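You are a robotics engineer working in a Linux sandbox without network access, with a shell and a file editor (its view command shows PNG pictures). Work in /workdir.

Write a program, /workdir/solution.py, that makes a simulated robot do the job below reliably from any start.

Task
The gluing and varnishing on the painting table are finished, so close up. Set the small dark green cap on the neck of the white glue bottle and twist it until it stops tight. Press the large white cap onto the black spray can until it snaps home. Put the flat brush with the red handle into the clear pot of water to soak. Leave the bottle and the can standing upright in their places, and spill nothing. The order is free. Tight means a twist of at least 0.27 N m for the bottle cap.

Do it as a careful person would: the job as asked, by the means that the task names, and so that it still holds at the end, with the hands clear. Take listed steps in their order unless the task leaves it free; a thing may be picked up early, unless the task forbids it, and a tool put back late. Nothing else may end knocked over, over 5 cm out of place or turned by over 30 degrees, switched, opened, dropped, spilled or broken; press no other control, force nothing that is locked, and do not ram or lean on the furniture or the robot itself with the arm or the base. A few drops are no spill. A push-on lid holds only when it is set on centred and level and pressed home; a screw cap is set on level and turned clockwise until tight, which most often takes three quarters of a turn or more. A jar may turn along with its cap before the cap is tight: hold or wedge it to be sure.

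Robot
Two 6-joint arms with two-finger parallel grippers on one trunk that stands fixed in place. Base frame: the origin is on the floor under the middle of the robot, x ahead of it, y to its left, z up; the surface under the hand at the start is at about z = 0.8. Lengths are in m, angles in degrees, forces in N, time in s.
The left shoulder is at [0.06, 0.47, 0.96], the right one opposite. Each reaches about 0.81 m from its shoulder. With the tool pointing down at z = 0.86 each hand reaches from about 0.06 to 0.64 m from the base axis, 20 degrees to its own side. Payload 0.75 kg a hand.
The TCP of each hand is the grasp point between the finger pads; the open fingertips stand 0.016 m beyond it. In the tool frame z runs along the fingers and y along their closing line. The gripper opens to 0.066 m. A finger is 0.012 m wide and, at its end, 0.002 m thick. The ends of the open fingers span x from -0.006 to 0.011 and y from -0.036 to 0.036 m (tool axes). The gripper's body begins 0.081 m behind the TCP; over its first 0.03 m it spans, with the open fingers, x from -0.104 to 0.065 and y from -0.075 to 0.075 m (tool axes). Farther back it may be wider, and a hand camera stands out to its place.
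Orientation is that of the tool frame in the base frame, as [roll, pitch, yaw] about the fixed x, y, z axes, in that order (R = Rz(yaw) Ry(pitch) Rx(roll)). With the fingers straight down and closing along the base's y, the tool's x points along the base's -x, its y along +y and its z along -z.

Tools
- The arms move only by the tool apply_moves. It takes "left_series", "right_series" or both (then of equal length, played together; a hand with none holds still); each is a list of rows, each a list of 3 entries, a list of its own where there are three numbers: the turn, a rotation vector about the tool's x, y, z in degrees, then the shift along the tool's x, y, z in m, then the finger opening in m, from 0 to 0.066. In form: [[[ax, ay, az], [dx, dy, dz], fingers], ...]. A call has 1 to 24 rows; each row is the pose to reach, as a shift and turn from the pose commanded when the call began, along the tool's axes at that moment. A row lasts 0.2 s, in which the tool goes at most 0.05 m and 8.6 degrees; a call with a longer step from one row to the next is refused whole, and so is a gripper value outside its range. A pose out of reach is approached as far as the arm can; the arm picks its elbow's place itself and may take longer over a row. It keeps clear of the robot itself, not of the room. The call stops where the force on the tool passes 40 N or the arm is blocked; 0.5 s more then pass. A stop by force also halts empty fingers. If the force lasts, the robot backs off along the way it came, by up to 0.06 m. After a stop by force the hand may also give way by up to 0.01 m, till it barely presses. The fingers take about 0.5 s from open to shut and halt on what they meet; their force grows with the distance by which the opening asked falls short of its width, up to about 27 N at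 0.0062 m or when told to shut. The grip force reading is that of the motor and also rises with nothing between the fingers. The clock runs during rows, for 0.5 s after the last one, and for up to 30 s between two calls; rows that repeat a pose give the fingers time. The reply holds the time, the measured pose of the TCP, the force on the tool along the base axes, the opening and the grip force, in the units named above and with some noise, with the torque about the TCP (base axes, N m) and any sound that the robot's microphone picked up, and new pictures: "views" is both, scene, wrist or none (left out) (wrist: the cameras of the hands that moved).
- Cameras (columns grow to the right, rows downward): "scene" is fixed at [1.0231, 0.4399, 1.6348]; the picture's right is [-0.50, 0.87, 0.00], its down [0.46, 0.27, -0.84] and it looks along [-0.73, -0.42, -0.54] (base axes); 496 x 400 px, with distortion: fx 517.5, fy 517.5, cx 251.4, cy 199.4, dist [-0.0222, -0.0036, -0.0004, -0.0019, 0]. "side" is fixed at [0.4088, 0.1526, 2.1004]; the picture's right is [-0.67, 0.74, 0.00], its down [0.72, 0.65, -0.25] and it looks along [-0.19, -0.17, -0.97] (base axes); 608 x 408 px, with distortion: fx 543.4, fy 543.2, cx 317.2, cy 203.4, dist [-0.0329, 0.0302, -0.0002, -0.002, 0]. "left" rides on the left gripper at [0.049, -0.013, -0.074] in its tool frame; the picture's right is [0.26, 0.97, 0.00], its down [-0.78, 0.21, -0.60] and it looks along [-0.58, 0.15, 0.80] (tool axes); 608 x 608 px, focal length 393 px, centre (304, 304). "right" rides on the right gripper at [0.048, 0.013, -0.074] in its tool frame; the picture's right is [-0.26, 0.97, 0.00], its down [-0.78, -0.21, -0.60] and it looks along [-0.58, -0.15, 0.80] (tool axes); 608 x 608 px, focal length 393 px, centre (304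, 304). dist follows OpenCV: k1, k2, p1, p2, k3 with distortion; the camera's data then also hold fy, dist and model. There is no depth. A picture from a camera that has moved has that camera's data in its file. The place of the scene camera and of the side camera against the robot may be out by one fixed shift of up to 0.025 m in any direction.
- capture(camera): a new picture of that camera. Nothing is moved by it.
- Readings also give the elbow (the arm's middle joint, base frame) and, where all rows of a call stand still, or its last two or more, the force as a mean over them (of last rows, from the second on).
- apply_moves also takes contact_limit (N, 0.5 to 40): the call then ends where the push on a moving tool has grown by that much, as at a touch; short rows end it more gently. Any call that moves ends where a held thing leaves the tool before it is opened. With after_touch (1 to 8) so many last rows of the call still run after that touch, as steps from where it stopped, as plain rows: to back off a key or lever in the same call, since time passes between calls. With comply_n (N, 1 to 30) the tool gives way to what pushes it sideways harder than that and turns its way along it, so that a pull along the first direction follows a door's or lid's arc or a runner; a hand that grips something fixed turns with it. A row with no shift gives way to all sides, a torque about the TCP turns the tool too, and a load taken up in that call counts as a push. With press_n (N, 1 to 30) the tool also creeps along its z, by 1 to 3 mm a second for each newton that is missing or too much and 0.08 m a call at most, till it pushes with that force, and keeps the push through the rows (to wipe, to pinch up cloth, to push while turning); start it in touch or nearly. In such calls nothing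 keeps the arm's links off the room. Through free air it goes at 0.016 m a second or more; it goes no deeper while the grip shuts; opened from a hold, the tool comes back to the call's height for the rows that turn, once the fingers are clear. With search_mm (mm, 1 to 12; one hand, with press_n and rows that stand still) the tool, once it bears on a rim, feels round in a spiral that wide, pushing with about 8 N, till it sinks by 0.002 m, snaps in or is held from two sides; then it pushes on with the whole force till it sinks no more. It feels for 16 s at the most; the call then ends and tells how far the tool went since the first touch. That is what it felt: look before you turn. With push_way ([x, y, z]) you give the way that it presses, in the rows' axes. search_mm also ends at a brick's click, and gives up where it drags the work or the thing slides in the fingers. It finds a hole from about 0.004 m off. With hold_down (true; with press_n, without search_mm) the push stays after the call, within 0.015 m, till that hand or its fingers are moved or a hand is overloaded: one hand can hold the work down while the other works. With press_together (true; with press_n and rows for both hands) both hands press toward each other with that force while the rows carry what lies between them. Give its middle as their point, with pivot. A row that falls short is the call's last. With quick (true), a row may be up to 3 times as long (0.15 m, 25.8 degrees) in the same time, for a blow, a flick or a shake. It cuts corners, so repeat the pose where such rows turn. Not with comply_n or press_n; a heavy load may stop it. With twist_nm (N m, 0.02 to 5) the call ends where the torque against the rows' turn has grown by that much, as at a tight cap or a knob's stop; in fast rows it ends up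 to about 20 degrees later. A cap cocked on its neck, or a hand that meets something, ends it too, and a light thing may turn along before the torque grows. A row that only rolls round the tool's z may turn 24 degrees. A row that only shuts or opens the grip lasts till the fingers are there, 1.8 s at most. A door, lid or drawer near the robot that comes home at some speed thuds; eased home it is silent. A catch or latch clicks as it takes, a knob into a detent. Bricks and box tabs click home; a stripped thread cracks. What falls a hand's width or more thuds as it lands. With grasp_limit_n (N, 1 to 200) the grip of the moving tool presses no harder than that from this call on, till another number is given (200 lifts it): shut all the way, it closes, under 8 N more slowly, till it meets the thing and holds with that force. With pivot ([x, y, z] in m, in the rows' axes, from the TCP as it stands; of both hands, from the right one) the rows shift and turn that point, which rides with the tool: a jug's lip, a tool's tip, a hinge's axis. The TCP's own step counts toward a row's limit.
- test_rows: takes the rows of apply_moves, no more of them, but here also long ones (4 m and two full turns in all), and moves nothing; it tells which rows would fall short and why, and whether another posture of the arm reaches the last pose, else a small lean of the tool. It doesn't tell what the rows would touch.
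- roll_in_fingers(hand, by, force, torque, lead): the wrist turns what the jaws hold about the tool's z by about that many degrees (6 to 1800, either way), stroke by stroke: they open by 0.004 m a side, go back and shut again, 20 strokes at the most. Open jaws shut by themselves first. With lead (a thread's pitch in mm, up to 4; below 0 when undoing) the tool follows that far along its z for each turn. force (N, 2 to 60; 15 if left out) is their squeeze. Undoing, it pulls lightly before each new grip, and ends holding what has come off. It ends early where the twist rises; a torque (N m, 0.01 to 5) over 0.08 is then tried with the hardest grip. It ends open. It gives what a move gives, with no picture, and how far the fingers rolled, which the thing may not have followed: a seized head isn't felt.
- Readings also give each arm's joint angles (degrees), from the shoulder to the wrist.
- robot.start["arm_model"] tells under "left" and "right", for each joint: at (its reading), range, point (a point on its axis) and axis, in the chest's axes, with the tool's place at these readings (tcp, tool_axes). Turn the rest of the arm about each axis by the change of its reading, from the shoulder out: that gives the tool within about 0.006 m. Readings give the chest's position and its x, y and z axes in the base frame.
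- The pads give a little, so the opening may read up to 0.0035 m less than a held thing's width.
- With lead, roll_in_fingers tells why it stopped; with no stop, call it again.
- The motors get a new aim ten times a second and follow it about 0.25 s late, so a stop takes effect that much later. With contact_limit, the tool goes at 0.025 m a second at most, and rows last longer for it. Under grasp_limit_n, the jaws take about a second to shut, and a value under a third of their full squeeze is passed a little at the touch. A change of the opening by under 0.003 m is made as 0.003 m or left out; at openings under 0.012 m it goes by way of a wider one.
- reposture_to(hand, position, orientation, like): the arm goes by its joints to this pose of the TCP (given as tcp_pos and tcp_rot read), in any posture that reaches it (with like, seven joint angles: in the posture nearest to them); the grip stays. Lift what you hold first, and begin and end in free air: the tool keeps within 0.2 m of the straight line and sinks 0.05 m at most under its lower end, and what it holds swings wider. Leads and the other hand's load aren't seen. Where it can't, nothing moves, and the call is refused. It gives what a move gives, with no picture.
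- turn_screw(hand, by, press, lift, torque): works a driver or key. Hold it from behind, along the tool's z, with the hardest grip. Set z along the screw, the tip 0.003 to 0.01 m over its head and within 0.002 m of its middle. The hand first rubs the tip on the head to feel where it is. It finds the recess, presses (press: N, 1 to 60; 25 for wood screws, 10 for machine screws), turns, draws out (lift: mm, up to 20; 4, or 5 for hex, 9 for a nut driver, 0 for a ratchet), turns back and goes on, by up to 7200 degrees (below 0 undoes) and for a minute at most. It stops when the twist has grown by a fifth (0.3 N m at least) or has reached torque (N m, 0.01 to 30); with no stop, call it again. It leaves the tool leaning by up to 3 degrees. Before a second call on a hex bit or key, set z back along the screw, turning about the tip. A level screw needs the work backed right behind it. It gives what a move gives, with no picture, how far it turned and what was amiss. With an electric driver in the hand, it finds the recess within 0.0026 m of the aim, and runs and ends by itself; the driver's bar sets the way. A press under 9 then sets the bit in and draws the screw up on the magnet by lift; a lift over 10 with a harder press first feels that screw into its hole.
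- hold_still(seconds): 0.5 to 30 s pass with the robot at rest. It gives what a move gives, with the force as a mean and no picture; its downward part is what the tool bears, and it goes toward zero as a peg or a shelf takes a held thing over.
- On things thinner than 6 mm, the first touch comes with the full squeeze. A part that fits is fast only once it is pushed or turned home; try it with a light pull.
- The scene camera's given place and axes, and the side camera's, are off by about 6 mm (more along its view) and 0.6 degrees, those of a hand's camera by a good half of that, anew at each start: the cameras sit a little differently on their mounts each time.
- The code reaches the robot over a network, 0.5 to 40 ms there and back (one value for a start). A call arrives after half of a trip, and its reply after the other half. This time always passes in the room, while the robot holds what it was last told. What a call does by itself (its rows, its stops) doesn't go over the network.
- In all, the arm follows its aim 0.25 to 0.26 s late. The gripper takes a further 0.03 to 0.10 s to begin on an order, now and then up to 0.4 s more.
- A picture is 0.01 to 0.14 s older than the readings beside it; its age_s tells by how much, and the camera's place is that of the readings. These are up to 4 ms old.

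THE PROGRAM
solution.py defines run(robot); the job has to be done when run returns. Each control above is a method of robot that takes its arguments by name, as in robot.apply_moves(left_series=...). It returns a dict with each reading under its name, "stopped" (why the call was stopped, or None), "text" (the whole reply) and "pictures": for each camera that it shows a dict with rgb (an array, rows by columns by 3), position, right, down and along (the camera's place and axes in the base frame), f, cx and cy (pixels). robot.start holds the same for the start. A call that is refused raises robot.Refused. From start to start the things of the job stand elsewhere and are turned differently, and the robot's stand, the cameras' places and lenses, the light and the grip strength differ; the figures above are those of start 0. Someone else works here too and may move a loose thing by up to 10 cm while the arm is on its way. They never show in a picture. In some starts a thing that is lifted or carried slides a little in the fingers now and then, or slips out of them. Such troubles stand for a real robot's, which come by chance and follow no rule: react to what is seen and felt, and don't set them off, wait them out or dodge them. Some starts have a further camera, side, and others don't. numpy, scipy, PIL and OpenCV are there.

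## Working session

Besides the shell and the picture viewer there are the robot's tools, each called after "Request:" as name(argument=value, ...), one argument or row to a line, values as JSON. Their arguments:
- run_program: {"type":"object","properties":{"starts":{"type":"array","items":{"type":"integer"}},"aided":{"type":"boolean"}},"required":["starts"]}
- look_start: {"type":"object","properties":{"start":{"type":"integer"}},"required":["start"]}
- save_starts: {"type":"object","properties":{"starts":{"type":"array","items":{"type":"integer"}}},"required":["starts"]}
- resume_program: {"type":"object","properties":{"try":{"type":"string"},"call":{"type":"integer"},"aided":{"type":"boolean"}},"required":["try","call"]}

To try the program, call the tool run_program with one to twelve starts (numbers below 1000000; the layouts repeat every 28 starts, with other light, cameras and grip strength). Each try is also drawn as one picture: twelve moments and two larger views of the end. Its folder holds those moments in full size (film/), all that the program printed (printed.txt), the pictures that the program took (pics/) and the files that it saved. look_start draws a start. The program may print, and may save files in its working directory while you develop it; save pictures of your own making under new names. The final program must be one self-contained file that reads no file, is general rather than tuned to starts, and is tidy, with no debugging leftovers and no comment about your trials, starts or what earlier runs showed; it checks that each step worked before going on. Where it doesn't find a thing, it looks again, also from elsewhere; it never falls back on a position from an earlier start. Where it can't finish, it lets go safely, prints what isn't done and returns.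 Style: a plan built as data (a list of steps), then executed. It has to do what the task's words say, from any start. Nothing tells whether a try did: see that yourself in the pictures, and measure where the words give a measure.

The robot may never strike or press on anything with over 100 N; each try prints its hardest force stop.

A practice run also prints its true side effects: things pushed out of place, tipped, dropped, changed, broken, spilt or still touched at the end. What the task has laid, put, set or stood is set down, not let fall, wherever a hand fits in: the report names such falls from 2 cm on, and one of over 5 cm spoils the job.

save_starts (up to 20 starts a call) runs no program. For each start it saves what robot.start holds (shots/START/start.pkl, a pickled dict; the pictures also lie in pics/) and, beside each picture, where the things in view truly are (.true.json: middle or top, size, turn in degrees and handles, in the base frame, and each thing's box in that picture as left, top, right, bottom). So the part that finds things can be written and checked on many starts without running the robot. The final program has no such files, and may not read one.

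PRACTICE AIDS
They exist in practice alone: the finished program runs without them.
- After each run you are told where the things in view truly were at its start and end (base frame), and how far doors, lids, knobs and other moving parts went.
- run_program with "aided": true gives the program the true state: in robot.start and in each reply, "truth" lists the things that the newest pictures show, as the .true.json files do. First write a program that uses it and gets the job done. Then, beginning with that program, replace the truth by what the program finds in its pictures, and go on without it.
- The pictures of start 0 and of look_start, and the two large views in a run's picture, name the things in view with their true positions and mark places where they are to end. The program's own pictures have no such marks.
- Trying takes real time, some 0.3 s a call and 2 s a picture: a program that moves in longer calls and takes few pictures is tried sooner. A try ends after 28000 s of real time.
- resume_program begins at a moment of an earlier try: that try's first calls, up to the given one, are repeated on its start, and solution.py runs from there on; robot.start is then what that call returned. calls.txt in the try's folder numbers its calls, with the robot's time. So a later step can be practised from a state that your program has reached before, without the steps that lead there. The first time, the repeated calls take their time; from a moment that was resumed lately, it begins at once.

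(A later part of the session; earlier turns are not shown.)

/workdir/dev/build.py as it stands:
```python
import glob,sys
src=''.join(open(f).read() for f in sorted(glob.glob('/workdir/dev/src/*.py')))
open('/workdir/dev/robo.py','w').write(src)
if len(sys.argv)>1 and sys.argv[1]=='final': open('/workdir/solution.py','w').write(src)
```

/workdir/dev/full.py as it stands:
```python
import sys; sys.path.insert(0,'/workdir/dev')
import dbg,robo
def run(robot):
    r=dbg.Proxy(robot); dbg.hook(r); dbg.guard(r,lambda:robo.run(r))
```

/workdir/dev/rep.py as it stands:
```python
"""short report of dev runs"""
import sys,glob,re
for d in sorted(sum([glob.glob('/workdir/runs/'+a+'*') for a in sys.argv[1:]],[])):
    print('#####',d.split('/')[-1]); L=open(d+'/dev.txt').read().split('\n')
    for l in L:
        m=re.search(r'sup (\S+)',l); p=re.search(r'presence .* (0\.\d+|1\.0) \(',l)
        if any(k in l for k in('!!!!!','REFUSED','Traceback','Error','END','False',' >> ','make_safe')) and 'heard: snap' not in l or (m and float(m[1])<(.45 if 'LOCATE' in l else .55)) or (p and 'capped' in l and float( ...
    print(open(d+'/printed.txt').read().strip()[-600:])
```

```bash
cd /workdir/dev; cat src/6_scene.py
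```

```text
# ---------------------------------------------------------------- the scene

SURVEY = np.array([[72, 14, 50, -26, 114, -10], [52, -8, 90, -30, 102, -42],
                   [60, -28, 104, -28, 95, -62], [2, -30, 100, 25, 98, -85],
                   [10, 13, 58, 31, 108, -125], [28, 15, 55, 31, 112, 100],
                   [30, -20, 92, 0, 106, 45]], float)
PARKED = SURVEY[-1]
OTHER_ANGLES = np.array([[0, 0, 0, 0, 0, 0], [7, 0, 0, 0, -10, 25], [-7, 0, 0, 0, -10, -25]])
WORK_AREA = block((0.25, 0.55, -0.3, 0.3, 0), (0.25, 0.55, -0.3, 0.3, 0), 0.02)
GLIMPSED, SEEN, SURELY_SEEN = 0.3, 0.42, 0.55  # shares of an outline that have to lie on edges
SMALL_OPENING = 0.048  # for the bottle's neck, its cap and the brush
VANTAGE_SHIFTS = np.array([(x, y, z) for x in np.linspace(-0.15, 0.15, 13)
                           for y in np.linspace(-0.15, 0.15, 13) for z in (0.03, 0.06, 0.1, 0.14)])
VANTAGE_TURNS = [(yaw, pitch) for yaw in (0, 45, -45, 90, -90) for pitch in (0, 25, -25, 50, -50)]
SLIP = np.array([0.005, 0.001, 0.005, 1, 5, 1])  # how a thing may shift and turn in the jaws


def has_moved(before, after, tolerance=0.008):
    step = before.offset_to(after)
    return np.linalg.norm(step[:3] * [1, 1, 0.5]) > tolerance or np.linalg.norm(step[3:]) > 5


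class Thing:
    def __init__(self, name):
        self.name, self.shape = name, SHAPES[name]
        self.pose = None  # while it is held: where it is to be set down
        self.home = None  # where it was before the robot moved it
        self.on_table = True

    @property
    def spread(self):
        """How far it may be from where it was last seen."""
        return np.array([0.006, 0.006, 0.0015, 0, 0, 4 * (len(self.shape.yaws) > 1)])


class Scene:
    """Where the things and the arms are, and how to look for them and get to them."""

    def __init__(self, robot):
        self.robot = robot
        self.arms = self.left, self.right = Arm(robot, 'left'), Arm(robot, 'right')
        self.things = {name: Thing(name) for name in SHAPES}
        self.table_edge = None
        self.angles = cycle(OTHER_ANGLES)

    def bearer(self, thing):
        return next((arm for arm in self.arms if arm.held is thing), None)

    def pose_of(self, thing):
        arm = self.bearer(thing)
        return arm.pose @ arm.hold if arm else thing.pose

    def cloud(self, thing):
        pose = self.pose_of(thing)
        return pose(thing.shape.points) if pose else WORK_AREA + UP * (TABLE + thing.shape.height)

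    def others(self, *things):
        return [other for other in self.things.values() if other not in things]

    def partner(self, arm):
        return self.left if arm is self.right else self.right

    def nearest_arm(self, point):
        return min(self.arms, key=lambda arm: np.linalg.norm(point - arm.shoulder))

    def obstacles(self, arm, *spared, opening=None):
        """What is in an arm's way. The spared things do not count, be they held or not."""
        clouds = [self.cloud(thing) for thing in self.others(arm.held, *spared)]
        load = arm.load[:0] if arm.held in spared else arm.load
        return Obstacles(arm, clouds, self.partner(arm), opening or arm.width, load)

    def travel(self, arm, posture):
        arm.sweep(self.obstacles(arm).route(posture))

    def highest_first(self):
        return sorted(self.arms, key=lambda arm: -arm.pose.p[2])

    def park(self, *arms):
        for arm in arms or self.highest_first():
            if np.abs(arm.q - PARKED).max() > 10:
                self.travel(arm, PARKED)

    # Looking

    def snap(self, arm):
        view = View(arm, self.robot.capture(camera=arm.name)['pictures'][arm.name])
        view.cover_fingers()
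        return view

    def unhidden(self, view, thing):
        """A copy of the view without what stands between the camera and a thing."""
        def distance(other):
            return np.linalg.norm((self.pose_of(other).p - view.pose.p)[:2])

        view, partner = copy(view), self.partner(view.arm)
        view.free = view.free.copy()
        for other in self.others(thing):
            pose = self.pose_of(other)
            if pose and not other.shape.clear and (other is view.arm.held or (
                    thing.pose and other.shape.height > 0.1 and distance(other) < distance(thing))):
                view.cover(other.shape.points, pose)
        if partner.opening == 0:
            for finger in both_fingers(FINGER, partner.width):
                view.cover(finger, partner.pose)
        return view

    def locate(self, thing, views):
        """Find a thing anywhere on the table; tell whether it was seen."""
        views = [self.unhidden(view, thing) for view in views]
        guesses = [guess for guess in candidates(thing.shape, views)
                   if guess.p[0] > self.table_edge and thing.shape.has_colour(views, guess)][:6]
        last, leeway = [thing.pose] if thing.pose else [], thing.shape.leeway
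        for poses, extra, needed in ((last, 0, SURELY_SEEN), (guesses, 0, SURELY_SEEN),
                                     (guesses, leeway, SEEN), (last or guesses, 0, GLIMPSED)):
            fits = [(*fit_shape(shape, pose, thing.spread + extra, views), shape)
                    for shape in STANCES.get(thing.name, [thing.shape]) for pose in poses]
            best = best_fit(fit for fit in fits if thing.shape.has_colour(views, fit[0]))
            if best[1] >= needed:
                thing.pose, _, thing.shape = best
                return True
        return False

    def spot(self, thing, view):
        """Look for a thing close to its place; tell whether it was seen."""
        pose, support = track(thing.shape, thing.pose, thing.spread, self.unhidden(view, thing))
        surprise = sum(has_moved(thing.pose, pose, tolerance) for tolerance in (0.003, 0.008))
        if support < (GLIMPSED, SEEN, SURELY_SEEN)[surprise]:
            return False
        thing.pose = pose
        return True

    def confirm(self, arm, thing):
        """Make sure that a thing that was just let go stands on the table."""
        if not self.spot(thing, self.snap(arm)):
            self.search([thing])

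    def seems_gone(self, thing, view):
        """Whether a view shows a thing's place well enough, but not the thing."""
        view = self.unhidden(view, thing)
        if len(view.trace(thing.shape.outline, thing.pose)[0]) < 100:
            return False
        pose, support = track(thing.shape, thing.pose, thing.spread / 3, view)
        return support <= GLIMPSED or has_moved(thing.pose, pose)

    def look_around(self):
        """Views of the table from both hands, at new angles each time."""
        views, angles = [], next(self.angles)
        for arm in self.arms:
            self.park(self.partner(arm))
            for posture in SURVEY + angles:
                self.travel(arm, posture)
                views.append(self.snap(arm))
        self.park()
        return views

    def locate_all(self, views):
        """Bring the places of all things on the table up to date; return those that were seen."""
        return [thing for thing in self.others(self.left.held, self.right.held)
                if thing.on_table and self.locate(thing, views)]

    def survey(self):
        """Look at the table from all sides, calibrate the arms and find the things."""
        views = [View(arm, self.robot.start['pictures'][arm.name]) for arm in self.arms]
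        views += self.look_around()
        for arm in self.arms:
            calibrate_camera(arm, [view for view in views if view.arm is arm])
        for view in views:
            view.cover_fingers()
        calibrate_joints(self.arms, views)
        self.table_edge = table_edge(views)
        self.locate_all(views)

    def search(self, things):
        """Look all over the table once more for these things."""
        seen = self.locate_all(self.look_around())
        missing = [thing.name for thing in things if thing.on_table and thing not in seen]
        if missing:
            raise Trouble('did not find the ' + ' and the '.join(missing))

    def vantage(self, arm, thing, move, avoid):
        """A posture near a move's start from which the hand's camera sees the top of a thing."""
        mask = View(arm, self.robot.start['pictures'][arm.name])
        mask.cover_fingers(arm.width)
        mask.cover(arm.load, mask.tool)
        goal, shifts, options = move.poses[0], VANTAGE_SHIFTS, []
        for point in avoid:
            shifts = shifts[np.linalg.norm(goal.p + shifts - point, axis=1) > 0.06]
        top = thing.pose(np.vstack([points[::3] for points, _ in thing.shape.marks
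                                    if points[0, 2] > thing.shape.height - 0.045]))
        for yaw, pitch in VANTAGE_TURNS:
            R = turn('z', yaw) @ goal.R @ turn('y', pitch)
            pixels = mask.project((top - goal.p - shifts[:, None]) @ R, mask.tool)
            shares = mask.look_up(mask.free, pixels).mean(1)
            costs = (0.15 * (1 - shares) + 0.2 * np.linalg.norm(shifts, axis=1)
                     + 2e-4 * abs(yaw) + 5e-4 * abs(pitch))
            options += [(cost, [Pose(goal.p + shift, R), goal])
                        for cost, shift in zip(costs[shares > 0.5], shifts[shares > 0.5])]
        return self.obstacles(arm).choose(options, move.posture).posture

    def approach(self, arm, thing, plan):
        """Go close to a thing and make sure of its place.

        plan() gives the move to be made there. Its poses are returned in the thing's frame: those
        of the tool or, if the hand holds something, those of its load.
        """
        missed_from = []
        for _ in range(6):
            move, before, hold = plan(), thing.pose, arm.hold if arm.held else Pose()
            self.travel(arm, self.vantage(arm, thing, move, missed_from))
            view = self.snap(arm)
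            slid = arm.held and self.check_hold(arm, view)
            if not self.spot(thing, view):
                missed_from.append(arm.pose.p)
                if len(missed_from) == 1 and self.partner(arm).opening > 0:
                    self.search([thing])
            elif not slid and not has_moved(before, thing.pose):
                return [before.inverse() @ pose @ hold for pose in move.poses]
        raise Trouble(f'could not make sure where the {thing.name} is')

    # Handling

    def close_on(self, arm, thing, plan, opening):
        """Close the jaws on a thing. plan() gives the poses that lead up to the grasp."""
        if arm.opening != opening:
            arm.jaws(opening)
        *lead, short, grasp = self.approach(arm, thing, plan)
        for pose in (*lead, short):
            arm.reach(thing.pose @ pose, 0.5)
        if not self.spot(thing, self.snap(arm)):
            raise Trouble(f'the {thing.name} is not where it was')
        arm.reach(thing.pose @ short, 0.3, 0.0007)
        arm.reach(thing.pose @ grasp, 0.25)
        arm.jaws(0.0)
        if not -0.008 < arm.width - thing.shape.width_at(grasp) < 0.005:
            raise Trouble(f'the jaws missed the {thing.name}')

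    def pick_up(self, arm, thing, plan, opening, height=0.025):
        self.close_on(arm, thing, plan, opening)
        arm.hold = arm.pose.inverse() @ thing.pose
        self.lift(arm, thing, height)

    def lift(self, arm, thing, height):
        arm.held = thing
        arm.reach(arm.pose.shifted(height * UP), 0.4)
        self.check_hold(arm, self.snap(arm))

    def check_hold(self, arm, view):
        """See how the held thing sits in the jaws now; tell whether it has slid."""
        shape, expected = arm.held.shape, view.tool @ arm.hold

        def merit(fit):
            shift_mm = 1000 * np.linalg.norm(fit[0].p - expected.p)
            return fit[1] - shape.inertia * (shift_mm + angle_between(fit[0].axis, expected.axis))

        level, tilted = (
            max((track(shape, view.tool, SLIP * [k, 1, k, 1, k * give, 1], view, arm.hold)
                 for k in (1, 2.5)), key=merit) for give in (0.02, 1))
        is_tilted = angle_between(tilted[0].axis, level[0].axis) > shape.false_tilt
        pose, support = max(level, tilted, key=merit) if is_tilted else level
        if support < SEEN or arm.is_empty():
            raise Trouble(f'the {arm.held.name} does not sit properly in the jaws')
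        before, arm.hold = arm.hold, view.tool.inverse() @ pose
        return has_moved(before, arm.hold, 0.004)

    def deliver(self, arm, thing, plan):
        """Take the held thing to another one, by way of the two poses that plan() gives."""
        for _ in range(3):
            above, goal = self.approach(arm, thing, plan)
            arm.reach(thing.pose @ above @ arm.hold.inverse(), 0.6)
            view = self.snap(arm)
            if not self.check_hold(arm, view) and not self.seems_gone(thing, view):
                return arm.reach(thing.pose @ goal @ arm.hold.inverse(), 0.3, 0.0007)
        raise Trouble(f'could not line the {arm.held.name} up with the {thing.name}')

    def set_down(self, arm):
        """Lower the held thing to its place on the table and let go of it."""
        thing, place = arm.held, arm.held.pose
        with suppress(Trouble):
            self.check_hold(arm, self.snap(arm))
        goal = place.shifted(0.003 * UP) @ arm.hold.inverse()
        goal.p[2] += max(0, place.p[2] + 0.005 - goal([PAD_TIP])[0, 2])  # spare the fingertips
        arm.reach(goal, 0.4)
        arm.slide(arm.pose.shifted(-0.005 * UP), 0.15)
        self.let_go(arm, way=UP)
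        thing.pose = place

    def let_go(self, arm, distance=0.04, way=None):
        """Open the jaws and draw the fingers back, along their length unless a way is given."""
        start = arm.pose
        if arm.held:
            arm.held.pose = start @ arm.hold
        arm.held = None
        arm.jaws(SMALL_OPENING if arm.width < 0.035 else FULLY_OPEN)
        way = -start.axis if way is None else way
        for inward in (0, 0.4, 1):
            goal = start.shifted(distance * (way + inward * unit(arm.shoulder - start.p)))
            if arm.line(arm.q, goal) is not None:
                return arm.reach(goal, 0.3, 0.005)

    def put_back(self, arm):
        """Take the held thing out of where it is and set it down where it came from."""
        goal = arm.held.pose @ arm.hold.inverse()
        if np.linalg.norm((goal.p - arm.pose.p)[:2]) > 0.02:
            with suppress(Trouble):
                for _ in range(7):
                    if self.obstacles(arm).clearance([arm.q], 0.03) < 0.015:
                        arm.reach(arm.pose.shifted(0.02 * UP), 0.4)
            move = self.obstacles(arm).choose([(0, [goal.shifted(0.04 * UP), goal])], least=0)
            self.travel(arm, move.posture)
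        self.set_down(arm)

    def make_safe(self):
        """Empty both hands without dropping anything, and take them out of the way."""
        for arm in self.highest_first():
            if arm.held and not arm.is_empty():
                with suppress(Trouble):
                    self.put_back(arm)
            if arm.held and not arm.is_empty():
                with suppress(Trouble):
                    arm.lower_to_touch()
            if arm.is_empty():
                arm.held = None
            if arm.opening == 0 or self.obstacles(arm).clearance([arm.q]) < 0.015:
                self.let_go(arm, 0.06)
        self.park()
```

```bash
cd /workdir/dev; cat src/7_job.py src/8_plan.py
```

```text
# ---------------------------------------------------------------- the job

CAN_RIM, CAP_SEAT, CAP_TIGHT = 0.189, 0.148, 0.143  # heights of the caps' lower edges once on
CAP_GRIP = 0.02  # the tool's height over the bottle cap's lower edge
LOWEST_GRIP = 0.15  # with the tool any lower, the fingertips rub on the bottle's shoulder
OFF_CENTRE = 0.006  # so far from the middle, the bottle cap is sure to land on the neck's rim
NECK_SHIFTS = [turn('z', 137.5 * k) @ [0.0007 * k ** 0.5, 0, 0] for k in range(28)]  # a spiral
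RIM_SHIFTS = np.array([(0, 0, 0), (2, 0, 0), (0, 2, 0), (0, -2, 0), (-2, 0, 0)]) / 1000
CARRYING_PLACES = (-0.05, -0.065, -0.02, 0.015, 0.035, 0.055)  # along the brush
DIPPING_PLACE = -0.045  # clear of the pot's rim and of the handle's tapered end
BRUSH_LEANS = (20, 25, 12)
BRUSH_RESTS = [(31, 0.036), (23, 0.016), (15, -0.002)]  # lean and tip's place once it is let go
WRIST_BENT_BACK = [0, 0, 0, 0, -40, 0]
STROKE = 288  # how far the wrist rolls in one go
TIGHT = 0.27  # N m
STEPS_ASIDE = 0.02 * np.array([*product(range(-13, 8), range(-13, 11), [0], range(-9, 10, 3))])
STEPS_ASIDE = sorted(STEPS_ASIDE[np.linalg.norm(STEPS_ASIDE, axis=1) <= 0.3], key=np.linalg.norm)


def from_above(arm, point, tilts=(0,)):
    """Ways for a hand to come down on a point: their costs and tool axes."""
    outward = bearing(point - arm.shoulder)
    return [(2e-4 * tilt + 4e-5 * abs(angle), pointing(outward + angle, tilt))
            for tilt in tilts for angle in range(-150, 151, 10)]


def brush_grasps(places, tilts):
    """Grasps across the lying brush, in its own frame, with their costs."""
    return [(2e-4 * abs(tilt - 25) + 0.1 * abs(x - places[0]),
             Pose([x, 0, Brush.height / 2], pointing(0, tilt, roll)) @ Pose(-PAD_TIP))
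            for x in places for tilt in tilts for roll in (0, 180)]


def leaning_brush(lean, ahead, height):
    """The pose in a pot of a brush that leans back, with its tip so far ahead of the middle."""
    R = turn('y', 90 - lean)
    return Pose([ahead, 0, height] - R @ Brush.TIP, R)


def placing(arm, R, point):
    """The tool pose, with axes close to R, at which the held thing stands level on a point."""
    R = swing(R @ arm.hold.axis, UP) @ R
    return Pose(point - R @ arm.hold.p, R)


def backward(pose):
    """The level direction of the hand's camera side."""
    return unit(np.cross(pose.R[:, 1], -UP))


def best_arm(arms, plan):
    """The arm for which plan(arm) finds the best move, or None."""
    scores = {}
    for arm in arms:
        with suppress(Trouble):
            scores[arm] = plan(arm).score
    return max(scores, key=scores.get, default=None)


class Job(Scene):
    def __init__(self, robot):
        super().__init__(robot)
        self.can, self.can_cap = self.things['can'], self.things['can cap']
        self.bottle, self.bottle_cap = self.things['bottle'], self.things['bottle cap']
        self.pot, self.brush = self.things['pot'], self.things['brush']
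        self.twister = None  # the arm that screws the bottle cap on
        self.is_tight = False

    # Moving a thing to where there is room to work on it

    def is_on_table(self, thing, steps):
        """Whether a thing can be moved so without coming close to the table's edge."""
        nearest = min(self.table_edge + 0.015, self.cloud(thing)[:, 0].min() - 0.001)
        return thing.pose.moved(steps)(thing.shape.points)[..., 0].min() >= nearest

    def low_way(self, arm, thing, goal):
        """Steps that take a thing to a goal, just above the table."""
        obstacles, points = self.obstacles(arm, thing), thing.shape.points[::3]
        shift = (goal.p - thing.pose.p) * [1, 1, 0]
        end = np.r_[shift, ARC_RADIUS * np.radians(thing.pose.offset_to(goal)[5])]
        at_start, at_end = 0.8 * obstacles.gaps(thing.pose.moved(np.outer([0, 1], end))(points))
        room = min(0.012, at_start.min(), max(at_end.min(), LEAST_ROOM))
        for height, bend in product((0.012, 0.04), (0, 0.05, -0.05, 0.1, -0.1)):
            rise, aside = np.r_[height * UP, 0], np.r_[bend * unit(np.cross(UP, shift)), 0]
            way = [rise, rise + end / 2 + aside, rise + end, end]
            steps = polyline(way, 0.01)[0]
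            if (self.is_on_table(thing, steps)
                    and obstacles.gaps(thing.pose.moved(steps)(points)).min() > room):
                return way
        raise Trouble(f'there is no clear way for the {thing.name}')

    def plan_carry(self, arm, thing, way=(), least=LEAST_ROOM):
        """A grasp with which the brush or the bottle can be carried along a way."""
        if thing is self.brush:
            grasps = brush_grasps(CARRYING_PLACES, range(-45, 46, 15))
        else:
            grasps = [(cost, Pose(UP * (thing.shape.height - 0.009), R) @ Pose(-PAD_END))
                      for cost, R in from_above(arm, thing.pose.p, (0, 12, 24, 36, 48))]
        poses = [thing.pose.shifted(0.025 * UP), thing.pose, *map(thing.pose.moved, way)]
        options = [(cost, [pose @ grasp for pose in poses]) for cost, grasp in grasps]
        move = self.obstacles(arm, thing, opening=SMALL_OPENING).choose(options, least=least)
        return replace(move, poses=move.poses[:2])

    def carry(self, arm, thing, goal):
        """Move a thing in short stages, so that it is lifted again if it sinks in the jaws."""
        way = []

        def plan():
            way[:] = self.low_way(arm, thing, goal)
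            return self.plan_carry(arm, thing, way)

        self.pick_up(arm, thing, plan, SMALL_OPENING, 0.012)
        thing.home = thing.home or thing.pose
        for step in (way[0], *polyline(way[:-1], 0.04)[0], way[-2]):
            arm.reach(thing.pose.moved(step) @ arm.hold.inverse(), 0.4, 0.004)
            self.check_hold(arm, self.snap(arm))
        thing.pose = thing.pose.moved(way[-1]).over(goal.p)
        self.set_down(arm)
        self.confirm(arm, thing)

    def carriers(self, thing, arms, room=LEAST_ROOM):
        """Those of the arms that have room to lift a thing."""
        return [arm for arm in arms
                if best_arm([arm], lambda arm: self.plan_carry(arm, thing, least=room))]

    def make_room(self, thing, suits, arms):
        """Unless suits(room) holds where a thing is, carry it to the nearest spot where it does.

        Tell whether there is such a spot. Only the brush may be turned.
        """
        here = thing.pose

        def suits_after(step, room):
            thing.pose = here.moved(step)
            suitable, thing.pose = suits(room), here
            return suitable

        if suits(0.012):
            return True
        arms = self.carriers(thing, arms)
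        if not arms:
            return bool(suits(LEAST_ROOM))
        steps = [step for step in STEPS_ASIDE
                 if (thing is self.brush or not step[3]) and self.is_on_table(thing, step)]
        short_shifts = [step for step in steps if not step[3] and np.linalg.norm(step) <= 0.15]
        for room, choice in ((0.018, short_shifts), (0.014, steps), (LEAST_ROOM, steps)):
            for step in choice:
                if suits_after(step, room):
                    if not step.any():
                        return True
                    goal = here.moved(step)
                    carrier = best_arm(arms, lambda arm: self.plan_carry(
                        arm, thing, self.low_way(arm, thing, goal)))
                    if carrier:
                        self.carry(carrier, thing, goal)
                        if not suits(LEAST_ROOM):
                            raise Trouble(f'the {thing.name} came to stand off its new spot')
                        return True
        return False

    # Both caps

    def offer_cap(self, arm, vessel, height, shift=(0, 0, 0)):
        """Bring the held cap down level to a height on its vessel.

        The shift takes it off centre: toward the hand's camera side, and along the closing line.
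        """
        def plan():
            tilt = turn('y', np.degrees(np.arcsin(arm.hold.axis[0])))
            points = [vessel.pose.p + UP * z for z in (vessel.shape.height + 0.015, height)]
            options = [(cost, [placing(arm, R @ tilt, point + R @ shift) for point in points])
                       for cost, R in from_above(arm, vessel.pose.p)]
            return self.obstacles(arm, vessel).choose(options)

        self.deliver(arm, vessel, plan)

    @staticmethod
    def depth(arm, vessel):
        """The height of the held cap's lower edge on its vessel."""
        return (arm.pose @ arm.hold).p[2] - vessel.pose.p[2]

    def leave_cap(self, arm, vessel, height):
        """Let go of the cap; tell whether it sits well. It is then part of the vessel."""
        cap, place = arm.held, arm.held.pose
        self.let_go(arm, 0.05, UP)
        del self.things[cap.name]
        view = self.unhidden(self.snap(arm), vessel)
        pose, capped = track(cap.shape, vessel.pose, vessel.spread, view, Pose(height * UP))
        _, bare = track(vessel.shape, vessel.pose, vessel.spread, view)
        if capped < min(SURELY_SEEN, bare):
            self.things[cap.name], cap.pose = cap, place
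            return False
        vessel.pose = vessel.pose.over(pose.p)
        vessel.shape, cap.on_table = vessel.shape.with_cap(cap.shape, height), False
        return True

    # The spray can

    def take_can_cap(self):
        """The cap is nearly as wide as the jaws, so they sweep onto it from the side."""
        arm, cap = self.nearest_arm(self.can_cap.pose.p), self.can_cap
        over_can = self.can.pose.p + UP * 0.33
        for tilt in range(0, 61, 10):
            posture = arm.solve(Pose(over_can, pointing(bearing(over_can - arm.shoulder), tilt)))
            if posture is not None and arm.at_ease(posture):
                break

        def plan():
            point, options = cap.pose.p + UP * 0.042, []
            for cost, R in from_above(arm, point, [tilt, tilt + 15, tilt + 30]):
                grasp = Pose(point, R) @ Pose(-PAD_MIDDLE)
                beside = grasp.shifted(0.03 * backward(grasp))
                options.append((cost, [beside.shifted(0.04 * UP), beside, grasp]))
            return self.obstacles(arm, cap, opening=FULLY_OPEN).choose(options)

        self.pick_up(arm, cap, plan, FULLY_OPEN)

    def push_home(self, arm):
        """Press the held cap and tell whether it snapped. If not, it ends lifted off the can."""
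        def has_snapped():
            return 'snap' in arm.reports

        arm.reports = ''
        arm.press_until(lambda: has_snapped() or self.depth(arm, self.can) < CAN_RIM - 0.007,
                        range(2, 15, 2))
        arm.press(1, 5)
        if has_snapped():
            return True
        arm.reach(arm.pose.shifted(0.015 * UP), 0.3, 0.005)
        if has_snapped():  # it went home as the push eased, so the can hangs on it
            arm.lower_to_touch()
            return True
        arm.reach(arm.pose.shifted(0.045 * UP), 0.4, 0.005)
        return False

    def press_can_cap(self):
        """Press the cap until it snaps. If it rides on the rim, try again just beside."""
        arm = self.bearer(self.can_cap)
        creep = 0.0005 + 0.009 * arm.hold.axis[0] ** 2  # a leaning hand slips forward as it presses
        for shift in RIM_SHIFTS + [creep, 0, 0]:
            self.offer_cap(arm, self.can, CAN_RIM + 0.008, shift)
            if self.push_home(arm):
                break
        else:
            raise Trouble('the can cap did not snap home')
        if not self.leave_cap(arm, self.can, CAN_RIM):
            raise Trouble('the can cap did not stay on')

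    # The brush

    def plan_dip(self, arm, hold, leans=BRUSH_LEANS, step=5):
        """The brush goes in at the pot's middle and ends leaning away from the hand."""
        pot, options = self.pot, []
        for angle, lean in product(range(-150, 151, step), leans):
            frame = Pose(pot.pose.p, turn('z', bearing(arm.shoulder - pot.pose.p) + angle))
            stances = (leaning_brush(lean, 0, pot.shape.height + 0.02),
                       leaning_brush(lean, (lean - 5) / 1000, 0.011))
            options.append((6e-5 * abs(angle) + 1e-3 * abs(lean - leans[0]),
                            [frame @ stance @ hold.inverse() for stance in stances]))
        return self.obstacles(arm, self.brush, opening=SMALL_OPENING).choose(options)

    def dipping_grasps(self, arm):
        """The grasps on the handle with which this arm can dip the brush."""
        options = []
        for cost, grasp in brush_grasps([DIPPING_PLACE], range(0, 51, 10)):
            with suppress(Trouble):
                room = self.plan_dip(arm, grasp.inverse(), BRUSH_LEANS[:1], 15).room
                options.append((cost + max(AMPLE_ROOM - room, 0), grasp))
        return options

    def lay_brush_flat(self):
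        """If the brush stands on its narrow side, pinch it aslant so that it tips over."""
        brush, opening = self.brush, 0.036
        if not isinstance(brush.shape, BrushOnEdge):
            return

        def plan(arm):
            grasps = [(cost, brush.pose @ Pose(0.015 * UP, turn('x', slant)) @ grasp)
                      for cost, grasp in brush_grasps((0.045, 0.02, 0.07), range(-40, 41, 20))
                      for slant in (35, -35)]
            options = [(cost, [grasp @ Pose([0, 0, -0.03]), grasp]) for cost, grasp in grasps]
            return self.obstacles(arm, brush, opening=opening).choose(options)

        arm = best_arm(self.arms, plan) or self.nearest_arm(brush.pose.p)
        self.close_on(arm, brush, lambda: plan(arm), opening)
        arm.jaws(opening)
        arm.reach(arm.pose @ Pose([0, 0, -0.04]), 0.3, 0.005)
        self.search([brush])
        if isinstance(brush.shape, BrushOnEdge):
            raise Trouble('the brush does not lie flat')

    def take_brush(self):
        """Take the brush for dipping. If the hand has no room, first move it or the bottle."""
        brush, grasps = self.brush, {arm: self.dipping_grasps(arm) for arm in self.arms}

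        def plan(arm, room=LEAST_ROOM):
            options = [(cost, [(brush.pose @ grasp).shifted(0.025 * UP), brush.pose @ grasp])
                       for cost, grasp in grasps[arm]]
            return self.obstacles(arm, brush, opening=SMALL_OPENING).choose(options, least=room)

        def taker(room=LEAST_ROOM):
            return best_arm(self.arms, lambda arm: plan(arm, room))

        def carriers(room):
            return self.carriers(brush, self.arms, room)

        remedies = (brush, taker), (self.bottle, taker), (self.bottle, carriers), (brush, taker)
        for thing, suits in remedies:
            if thing.pose and self.make_room(thing, suits, self.arms) and taker():
                break
        arm = taker() or self.nearest_arm(brush.pose.p)
        self.park(self.partner(arm))
        self.pick_up(arm, brush, lambda: plan(arm), SMALL_OPENING, 0.04)

    def dip_brush(self):
        arm, brush = self.bearer(self.brush), self.brush
        self.deliver(arm, self.pot, lambda: self.plan_dip(arm, arm.hold))
        self.let_go(arm, 0.06)
        frame = Pose(self.pot.pose.p, turn('z', bearing(brush.pose.R[:, 0])))
        view, spread = self.snap(arm), np.array([0.003, 0.003, 0.002, 2, 2, 12])
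        brush.pose, support = best_fit(
            track(brush.shape, frame, spread, view, leaning_brush(lean, ahead, 0.006))
            for lean, ahead in BRUSH_RESTS)
        if support < SEEN or not brush.shape.has_colour([view], brush.pose):
            self.search([brush])
        if brush.pose.p[2] < TABLE + 0.05:
            raise Trouble('the brush does not stand in the pot')
        brush.on_table = False

    # The glue bottle

    def plan_cap_grasp(self, arm):
        point = self.bottle_cap.pose.p + UP * CAP_GRIP
        options = [(cost, [Pose(point + 0.02 * UP, R), Pose(point, R)])
                   for cost, R in from_above(arm, point)]
        return self.obstacles(arm, self.bottle_cap, opening=SMALL_OPENING).choose(options)

    def plan_side_grasp(self, arm, least=LEAST_ROOM):
        point, options = self.bottle.pose.p + UP * 0.078, []
        for angle in range(-40, 41, 8):
            grasp = Pose(point, pointing(bearing(point - arm.shoulder) + angle, 82))
            grasp = grasp @ Pose(-PAD_MIDDLE + [0, 0, 0.004])
            options.append((1e-4 * abs(angle), [grasp @ Pose([0, 0, -0.06]), grasp]))
        obstacles = self.obstacles(arm, self.bottle, self.bottle_cap, opening=FULLY_OPEN)
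        return obstacles.choose(options, WRIST_BENT_BACK, least)

    def plan_screwing(self, arm):
        """Come down on the cap with the wrist wound up and with room for a whole stroke."""
        point = self.bottle.pose.p + UP * (CAP_SEAT + CAP_GRIP)
        R = pointing(bearing(point - arm.shoulder), 0, -STROKE / 2 - 6)
        poses = [Pose(point + 0.025 * UP, R)] + [Pose(point, R @ turn('z', roll))
                                                 for roll in np.linspace(0, STROKE + 12, 4)]
        move = self.obstacles(arm, self.bottle, opening=SMALL_OPENING).choose([(0, poses)])
        return replace(move, poses=poses[:2])

    def bring_bottle(self):
        """Have the bottle stand where one hand can hold it while the other screws the cap on."""
        arm = self.twister = self.nearest_arm(self.bottle.pose.p)

        def suits(room):
            with suppress(Trouble):
                self.plan_side_grasp(self.partner(arm), room)
                return self.plan_screwing(arm).room > room and (
                    not self.bottle_cap.on_table or self.plan_cap_grasp(arm).room > room)

        if not self.make_room(self.bottle, suits, [arm]):
            raise Trouble('there is no spot with room to work on the bottle')

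    def take_bottle_cap(self):
        arm = self.twister
        self.pick_up(arm, self.bottle_cap, lambda: self.plan_cap_grasp(arm), SMALL_OPENING)

    def seat_bottle_cap(self, arm):
        """Feel the neck's height off centre, then try round the middle till the cap sinks in."""
        def sinks_below(depth):
            return arm.press_until(lambda: self.depth(arm, self.bottle) < depth, (2, 3, 4))

        self.offer_cap(arm, self.bottle, self.bottle.shape.height + 0.004, [0, OFF_CENTRE, 0])
        centred = arm.pose @ Pose([0, -OFF_CENTRE, 0])
        sinks_below(0)
        rim = self.depth(arm, self.bottle)
        centred.p[2] = arm.pose.p[2] + 0.005
        for shift in NECK_SHIFTS:
            arm.reach(centred.over(arm.pose.p).shifted(0.002 * UP), 0.3)
            arm.reach(centred.shifted(shift), 0.3, 0.0007)
            if sinks_below(rim - 0.002) and sinks_below(rim - 0.0045):
                return arm.press(1, 5)
        raise Trouble('the bottle cap did not slip over the neck')

    def set_bottle_cap(self):
        """Set the cap on the neck. If it comes to sit cocked, take it off and set it on anew."""
        arm, cap = self.twister, self.bottle_cap
        for _ in range(3):
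            self.seat_bottle_cap(arm)
            grasp = arm.pose.shifted(-0.003 * UP)
            if self.leave_cap(arm, self.bottle, CAP_SEAT):
                return
            arm.reach(grasp, 0.3, 0.001)
            arm.jaws(0.0)
            if arm.width < 2 * cap.shape.radius - 0.004:
                raise Trouble('the bottle cap fell off the neck')
            self.lift(arm, cap, 0.03)
        raise Trouble('the bottle cap does not sit level')

    def hold_bottle(self):
        arm = self.partner(self.twister)
        self.close_on(arm, self.bottle, lambda: self.plan_side_grasp(arm), FULLY_OPEN)

    def screw_bottle_cap(self):
        """Turn the cap stroke by stroke until it is tight. The pads slip, sparing the thread."""
        arm, twists = self.twister, []
        self.close_on(arm, self.bottle, lambda: self.plan_screwing(arm), SMALL_OPENING)
        wound_up = Pose(UP * (TABLE + CAP_SEAT + CAP_GRIP - 0.003), arm.pose.R).over(arm.pose.p)
        for _ in range(5):
            for _ in range(8):
                arm.press(5, 4, arm.clockwise(STROKE / 8))
                if self.partner(arm).is_empty():
                    raise Trouble('the bottle gave way while its cap was turned')
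                twists.append(arm.moment[2])
                friction = min(np.median(twists), 0.15)
                if twists[-1] - friction > TIGHT + 0.05 and arm.pose.p[2] > TABLE + LOWEST_GRIP:
                    arm.press(5, 3, arm.clockwise(12))
                    self.bottle.shape = SHAPES['bottle'].with_cap(SHAPES['bottle cap'], CAP_TIGHT)
                    self.is_tight = True
                    return
            arm.jaws(SMALL_OPENING)
            arm.roll(-STROKE)
            arm.reach(wound_up, 0.3, 0.001)
            arm.jaws(0.0)
        raise Trouble('the bottle cap did not get tight')

    def release_bottle(self):
        self.let_go(self.twister)
        self.let_go(self.partner(self.twister), 0.07)
        self.confirm(self.twister, self.bottle)

    def return_bottle(self):
        if self.bottle.home and has_moved(self.bottle.home, self.bottle.pose, 0.015):
            if not (self.is_tight or self.bottle_cap.on_table):
                raise Trouble('the bottle cannot be carried by a loose cap')
            self.carry(self.twister, self.bottle, self.bottle.home)


# ---------------------------------------------------------------- the plan

@dataclass
class Task:
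    goal: str
    things: list  # whose places have to be known
    steps: list
    after: str = ''  # a goal that has to be reached first


SURVEYED, CAP_SET = 'survey the table', 'set the green cap on the glue bottle'
PLAN = [
    Task(SURVEYED, [], [Job.survey]),
    Task('press the white cap onto the spray can', ['can', 'can cap'],
         [Job.take_can_cap, Job.press_can_cap], after=SURVEYED),
    Task('put the brush into the pot', ['pot', 'brush'],
         [Job.park, Job.lay_brush_flat, Job.take_brush, Job.dip_brush], after=SURVEYED),
    Task(CAP_SET, ['bottle', 'bottle cap'],
         [Job.park, Job.bring_bottle, Job.take_bottle_cap, Job.set_bottle_cap], after=SURVEYED),
    Task('twist the green cap tight', ['bottle'],
         [Job.park, Job.hold_bottle, Job.screw_bottle_cap, Job.release_bottle], after=CAP_SET),
    Task('put the glue bottle back in its place', ['bottle'],
         [Job.park, Job.return_bottle], after=SURVEYED),
    Task('take the hands clear', [], [Job.park]),
]
ATTEMPTS = 6


def carry_out(job, task):
    """Run a task's steps. After any trouble: empty the hands, look afresh and begin again."""
    things = [job.things[name] for name in task.things]
    for attempt in range(ATTEMPTS):
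        try:
            if things and (attempt or not all(thing.pose for thing in things)):
                job.search(things)
            for step in task.steps:
                step(job)
            return True
        except Exception as trouble:
            print(f'Trouble while trying to {task.goal}: {trouble}.')
        try:
            job.make_safe()
        except Exception as trouble:
            print(f'Trouble while backing off: {trouble}.')
    return False


def run(robot):
    job, undone = Job(robot), []
    for task in PLAN:
        if task.after in undone or not carry_out(job, task):
            undone.append(task.goal)
    print('Not done: ' + '; '.join(undone) + '.' if undone else 'The painting table is closed up.')
```

```bash
cd /workdir/dev; python build.py; awk 'length>100' robo.py | wc -l; diff final_v1.py robo.py; cp full.py ../solution.py
```

```text
0
146c146
< PLATFORM_EDGE, PLATFORM_TOP = 0.195, 0.825
---
> PLATFORM_EDGE, PLATFORM_TOP = 0.175, 0.822
443,444c443,444
<     def headroom(points):
<         """Each point's distance from the table top and from the robot's platform."""
---
>     def headroom(points, dip=0.0):
>         """Each point's distance from the robot's platform, or from the table lowered by dip."""
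446c446
<         return np.minimum(points[..., 2] - TABLE, np.linalg.norm(beyond, axis=-1))
---
>         return np.minimum(points[..., 2] - TABLE + dip, np.linalg.norm(beyond, axis=-1))
451c451,452
<         The fingers and the load may come closer to the table by dip.
---
>         The fingers and the load may come closer to the table by dip. The robot keeps the hand off
>         its platform by its own readings, so it needs room there as it is read, too.
454a456,457
>         as_read = self.arm.frames(path - self.arm.offsets)[0](
>             np.vstack([HAND_BODY, self.ends])[::stride])
457c460,461
<             self.headroom(ends) + dip, self.headroom(links) - LINK_RADIUS)], axis=0)
---
>             self.headroom(ends, dip), self.headroom(as_read, SAFE_ROOM),
>             self.headroom(links) - LINK_RADIUS)], axis=0)
1321,1322c1325,1326
< STEPS_ASIDE = sorted((0.02 * np.array(step) for step in product(
<     range(-13, 8), range(-13, 11), [0], range(-9, 10, 3))), key=np.linalg.norm)
---
> STEPS_ASIDE = 0.02 * np.array([*product(range(-13, 8), range(-13, 11), [0], range(-9, 10, 3))])
> STEPS_ASIDE = sorted(STEPS_ASIDE[np.linalg.norm(STEPS_ASIDE, axis=1) <= 0.3], key=np.linalg.norm)
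1450,1452c1454,1457
<         for room, farthest in ((0.018, 0.15), (0.014, 0.3), (LEAST_ROOM, 0.3)):
<             for step in steps:
<                 if np.linalg.norm(step) <= farthest and suits_after(step, room):
---
>         short_shifts = [step for step in steps if not step[3] and np.linalg.norm(step) <= 0.15]
>         for room, choice in ((0.018, short_shifts), (0.014, steps), (LEAST_ROOM, steps)):
>             for step in choice:
>                 if suits_after(step, room):
```

Request:
run_program(
  starts=[190,218,230,238,239,241],
  aided=true,
)

```text
start 190: the program ran to its end; ended at 515 s after 338 calls; force stops 0; side effects: none; picture: runs/060_start190/film.png
truly, at the start (base frame, m): glue bottle middle [0.395, 0.199, 0.878], turned -148.0 degrees; spray can middle [0.282, -0.17, 0.905], turned -90.0 degrees; small brush middle [0.244, 0.031, 0.805], turned 101.0 degrees; brush pot middle [0.364, 0.014, 0.86], turned -13.0 degrees; spray nozzle middle [0.282, -0.17, 1.022], slid to -0.0 (shut 0.0, open 0.003); bottle cap middle [0.29, 0.18, 0.809], turned -90.0 degrees; spray can cap middle [0.31, -0.26, 0.827], turned -90.0 degrees
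truly, at the end (base frame, m): glue bottle middle [0.397, 0.196, 0.878], turned -150.0 degrees; spray can middle [0.282, -0.17, 0.905], turned -90.0 degrees; small brush middle [0.375, -0.009, 0.895], turned 108.0 degrees; brush pot middle [0.364, 0.014, 0.86], turned -13.0 degrees; spray can cap middle [0.282, -0.17, 1.016], turned -99.0 degrees; spray nozzle middle [0.282, -0.17, 1.022], slid to -0.0 (shut 0.0, open 0.003); bottle cap middle [0.397, 0.196, 0.951], turned 87.0 degrees
truly, parts that move: spray nozzle slides from 0 (shut) to 3 (open) mm: -0 at the start, -0 to -0 on the way, -0 at the end
The painting table is closed up.

start 218: the program ran to its end; ended at 489 s after 318 calls; force stops 0; side effects: none; picture: runs/060_start218/film.png
truly, at the start (base frame, m): glue bottle middle [0.395, 0.199, 0.878], turned -148.0 degrees; spray can middle [0.282, -0.17, 0.905], turned -90.0 degrees; small brush middle [0.244, 0.031, 0.805], turned 101.0 degrees; brush pot middle [0.364, 0.014, 0.86], turned -13.0 degrees; spray nozzle middle [0.282, -0.17, 1.022], slid to -0.0 (shut 0.0, open 0.003); bottle cap middle [0.29, 0.18, 0.809], turned -90.0 degrees; spray can cap middle [0.31, -0.26, 0.827], turned -90.0 degrees
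truly, at the end (base frame, m): glue bottle middle [0.393, 0.201, 0.878], turned -149.0 degrees; spray can middle [0.282, -0.17, 0.905], turned -90.0 degrees; small brush middle [0.373, -0.014, 0.896], turned 108.0 degrees; brush pot middle [0.366, 0.012, 0.86], turned -16.0 degrees; spray can cap middle [0.282, -0.17, 1.016], turned -98.0 degrees; spray nozzle middle [0.282, -0.17, 1.022], slid to -0.0 (shut 0.0, open 0.003); bottle cap middle [0.393, 0.201, 0.951], turned 89.0 degrees
truly, parts that move: spray nozzle slides from 0 (shut) to 3 (open) mm: -0 at the start, -0 to -0 on the way, -0 at the end
The painting table is closed up.

start 230: the program ran to its end; ended at 436 s after 275 calls; force stops 0; side effects: none; picture: runs/060_start230/film.png
truly, at the start (base frame, m): glue bottle middle [0.407, 0.226, 0.878], turned -3.0 degrees; spray can middle [0.401, -0.171, 0.905], turned 129.0 degrees; small brush middle [0.246, -0.034, 0.805], turned -74.0 degrees; brush pot middle [0.37, -0.042, 0.86], turned 124.0 degrees; spray nozzle middle [0.401, -0.171, 1.022], slid to -0.0 (shut 0.0, open 0.003); bottle cap middle [0.29, 0.18, 0.809], turned -90.0 degrees; spray can cap middle [0.31, -0.26, 0.827], turned -90.0 degrees
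truly, at the end (base frame, m): glue bottle middle [0.415, 0.237, 0.878], turned 4.0 degrees; spray can middle [0.401, -0.171, 0.905], turned 129.0 degrees; small brush middle [0.377, -0.052, 0.887], turned 131.0 degrees; brush pot middle [0.37, -0.042, 0.86], turned 124.0 degrees; spray can cap middle [0.401, -0.171, 1.016], turned -52.0 degrees; spray nozzle middle [0.401, -0.171, 1.022], slid to -0.0 (shut 0.0, open 0.003); bottle cap middle [0.415, 0.237, 0.951], turned 114.0 degrees
truly, parts that move: spray nozzle slides from 0 (shut) to 3 (open) mm: -0 at the start, -0 to -0 on the way, -0 at the end
The painting table is closed up.

start 238: the program ran to its end; ended at 538 s after 363 calls; force stops 0; side effects: none; picture: runs/060_start238/film.png
truly, at the start (base frame, m): glue bottle middle [0.413, 0.069, 0.878], turned 42.0 degrees; spray can middle [0.315, -0.202, 0.905], turned -3.0 degrees; small brush middle [0.279, -0.055, 0.805], turned 84.0 degrees; brush pot middle [0.388, -0.039, 0.86], turned 105.0 degrees; spray nozzle middle [0.315, -0.202, 1.022], slid to -0.0 (shut 0.0, open 0.003); spray can cap middle [0.31, -0.31, 0.827], turned -90.0 degrees; bottle cap middle [0.29, 0.13, 0.809], turned -90.0 degrees
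truly, at the end (base frame, m): glue bottle middle [0.413, 0.068, 0.878], turned 38.0 degrees; spray can middle [0.314, -0.201, 0.905], turned -3.0 degrees; small brush middle [0.4, -0.033, 0.887], turned -151.0 degrees; brush pot middle [0.388, -0.039, 0.86], turned 105.0 degrees; spray can cap middle [0.314, -0.201, 1.016], turned -79.0 degrees; spray nozzle middle [0.314, -0.201, 1.022], slid to -0.0 (shut 0.0, open 0.003); bottle cap middle [0.413, 0.068, 0.951], turned 87.0 degrees
truly, parts that move: spray nozzle slides from 0 (shut) to 3 (open) mm: -0 at the start, -0 to -0 on the way, -0 at the end
The painting table is closed up.

start 239: the program ran to its end; ended at 453 s after 286 calls; force stops 0; side effects: none; picture: runs/060_start239/film.png
truly, at the start (base frame, m): glue bottle middle [0.414, 0.191, 0.878], turned -122.0 degrees; spray can middle [0.394, -0.207, 0.905], turned 86.0 degrees; small brush middle [0.243, -0.078, 0.805], turned -87.0 degrees; brush pot middle [0.362, -0.04, 0.86], turned 64.0 degrees; spray nozzle middle [0.394, -0.207, 1.022], slid to -0.0 (shut 0.0, open 0.003); spray can cap middle [0.31, -0.26, 0.827], turned -90.0 degrees; bottle cap middle [0.29, 0.18, 0.809], turned -90.0 degrees
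truly, at the end (base frame, m): glue bottle middle [0.415, 0.193, 0.878], turned -122.0 degrees; spray can middle [0.396, -0.209, 0.905], turned 85.0 degrees; small brush middle [0.376, -0.065, 0.897], turned 116.0 degrees; brush pot middle [0.362, -0.04, 0.86], turned 64.0 degrees; spray can cap middle [0.396, -0.209, 1.016], turned -141.0 degrees; spray nozzle middle [0.396, -0.209, 1.022], slid to -0.0 (shut 0.0, open 0.003); bottle cap middle [0.415, 0.193, 0.951], turned 110.0 degrees
truly, parts that move: spray nozzle slides from 0 (shut) to 3 (open) mm: -0 at the start, -0 to -0 on the way, -0 at the end
The painting table is closed up.

start 241: the program ran to its end; ended at 456 s after 269 calls; force stops 0; side effects: none; picture: runs/060_start241/film.png
truly, at the start (base frame, m): glue bottle middle [0.394, 0.174, 0.878], turned 144.0 degrees; spray can middle [0.381, -0.137, 0.905], turned 122.0 degrees; small brush middle [0.249, -0.15, 0.805], turned -69.0 degrees; brush pot middle [0.385, -0.001, 0.86], turned -15.0 degrees; spray nozzle middle [0.381, -0.137, 1.022], slid to -0.0 (shut 0.0, open 0.003); bottle cap middle [0.29, 0.13, 0.809], turned -90.0 degrees; spray can cap middle [0.31, -0.31, 0.827], turned -90.0 degrees
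truly, at the end (base frame, m): glue bottle middle [0.394, 0.175, 0.878], turned 140.0 degrees; spray can middle [0.381, -0.137, 0.905], turned 122.0 degrees; small brush middle [0.409, 0.006, 0.895], turned -160.0 degrees; brush pot middle [0.385, -0.001, 0.86], turned -15.0 degrees; spray can cap middle [0.381, -0.137, 1.016], turned -77.0 degrees; spray nozzle middle [0.381, -0.137, 1.022], slid to -0.0 (shut 0.0, open 0.003); bottle cap middle [0.394, 0.175, 0.951], turned 152.0 degrees
truly, parts that move: spray nozzle slides from 0 (shut) to 3 (open) mm: -0 at the start, -0 to -0 on the way, -0 at the end
The painting table is closed up.
```

```bash
cd /workdir/dev; export OMP_NUM_THREADS=1; timeout 300 python rep.py 060 | cut -c1-260 | head -60; python build.py final; cp ../solution.py final_v2.py
```

```text
##### 060_start190
338 END 515.2 grip 27.9 27.6
The painting table is closed up.
##### 060_start218
318 END 488.8 grip 33.9 33.6
The painting table is closed up.
##### 060_start230
275 END 436.0 grip 27.7 27.5
The painting table is closed up.
##### 060_start238
363 END 538.3 grip 33.8 33.9
The painting table is closed up.
##### 060_start239
100    >> apply_moves ["left hand out of reach, approached as far as the arm can: row 1 (row 1: the arm can't take that pose from this posture; short by 0.0 m and 3.0 degrees)"]
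286 END 453.0 grip 31.9 31.5
The painting table is closed up.
##### 060_start241
269 END 456.2 grip 25.6 25.5
The painting table is closed up.
```

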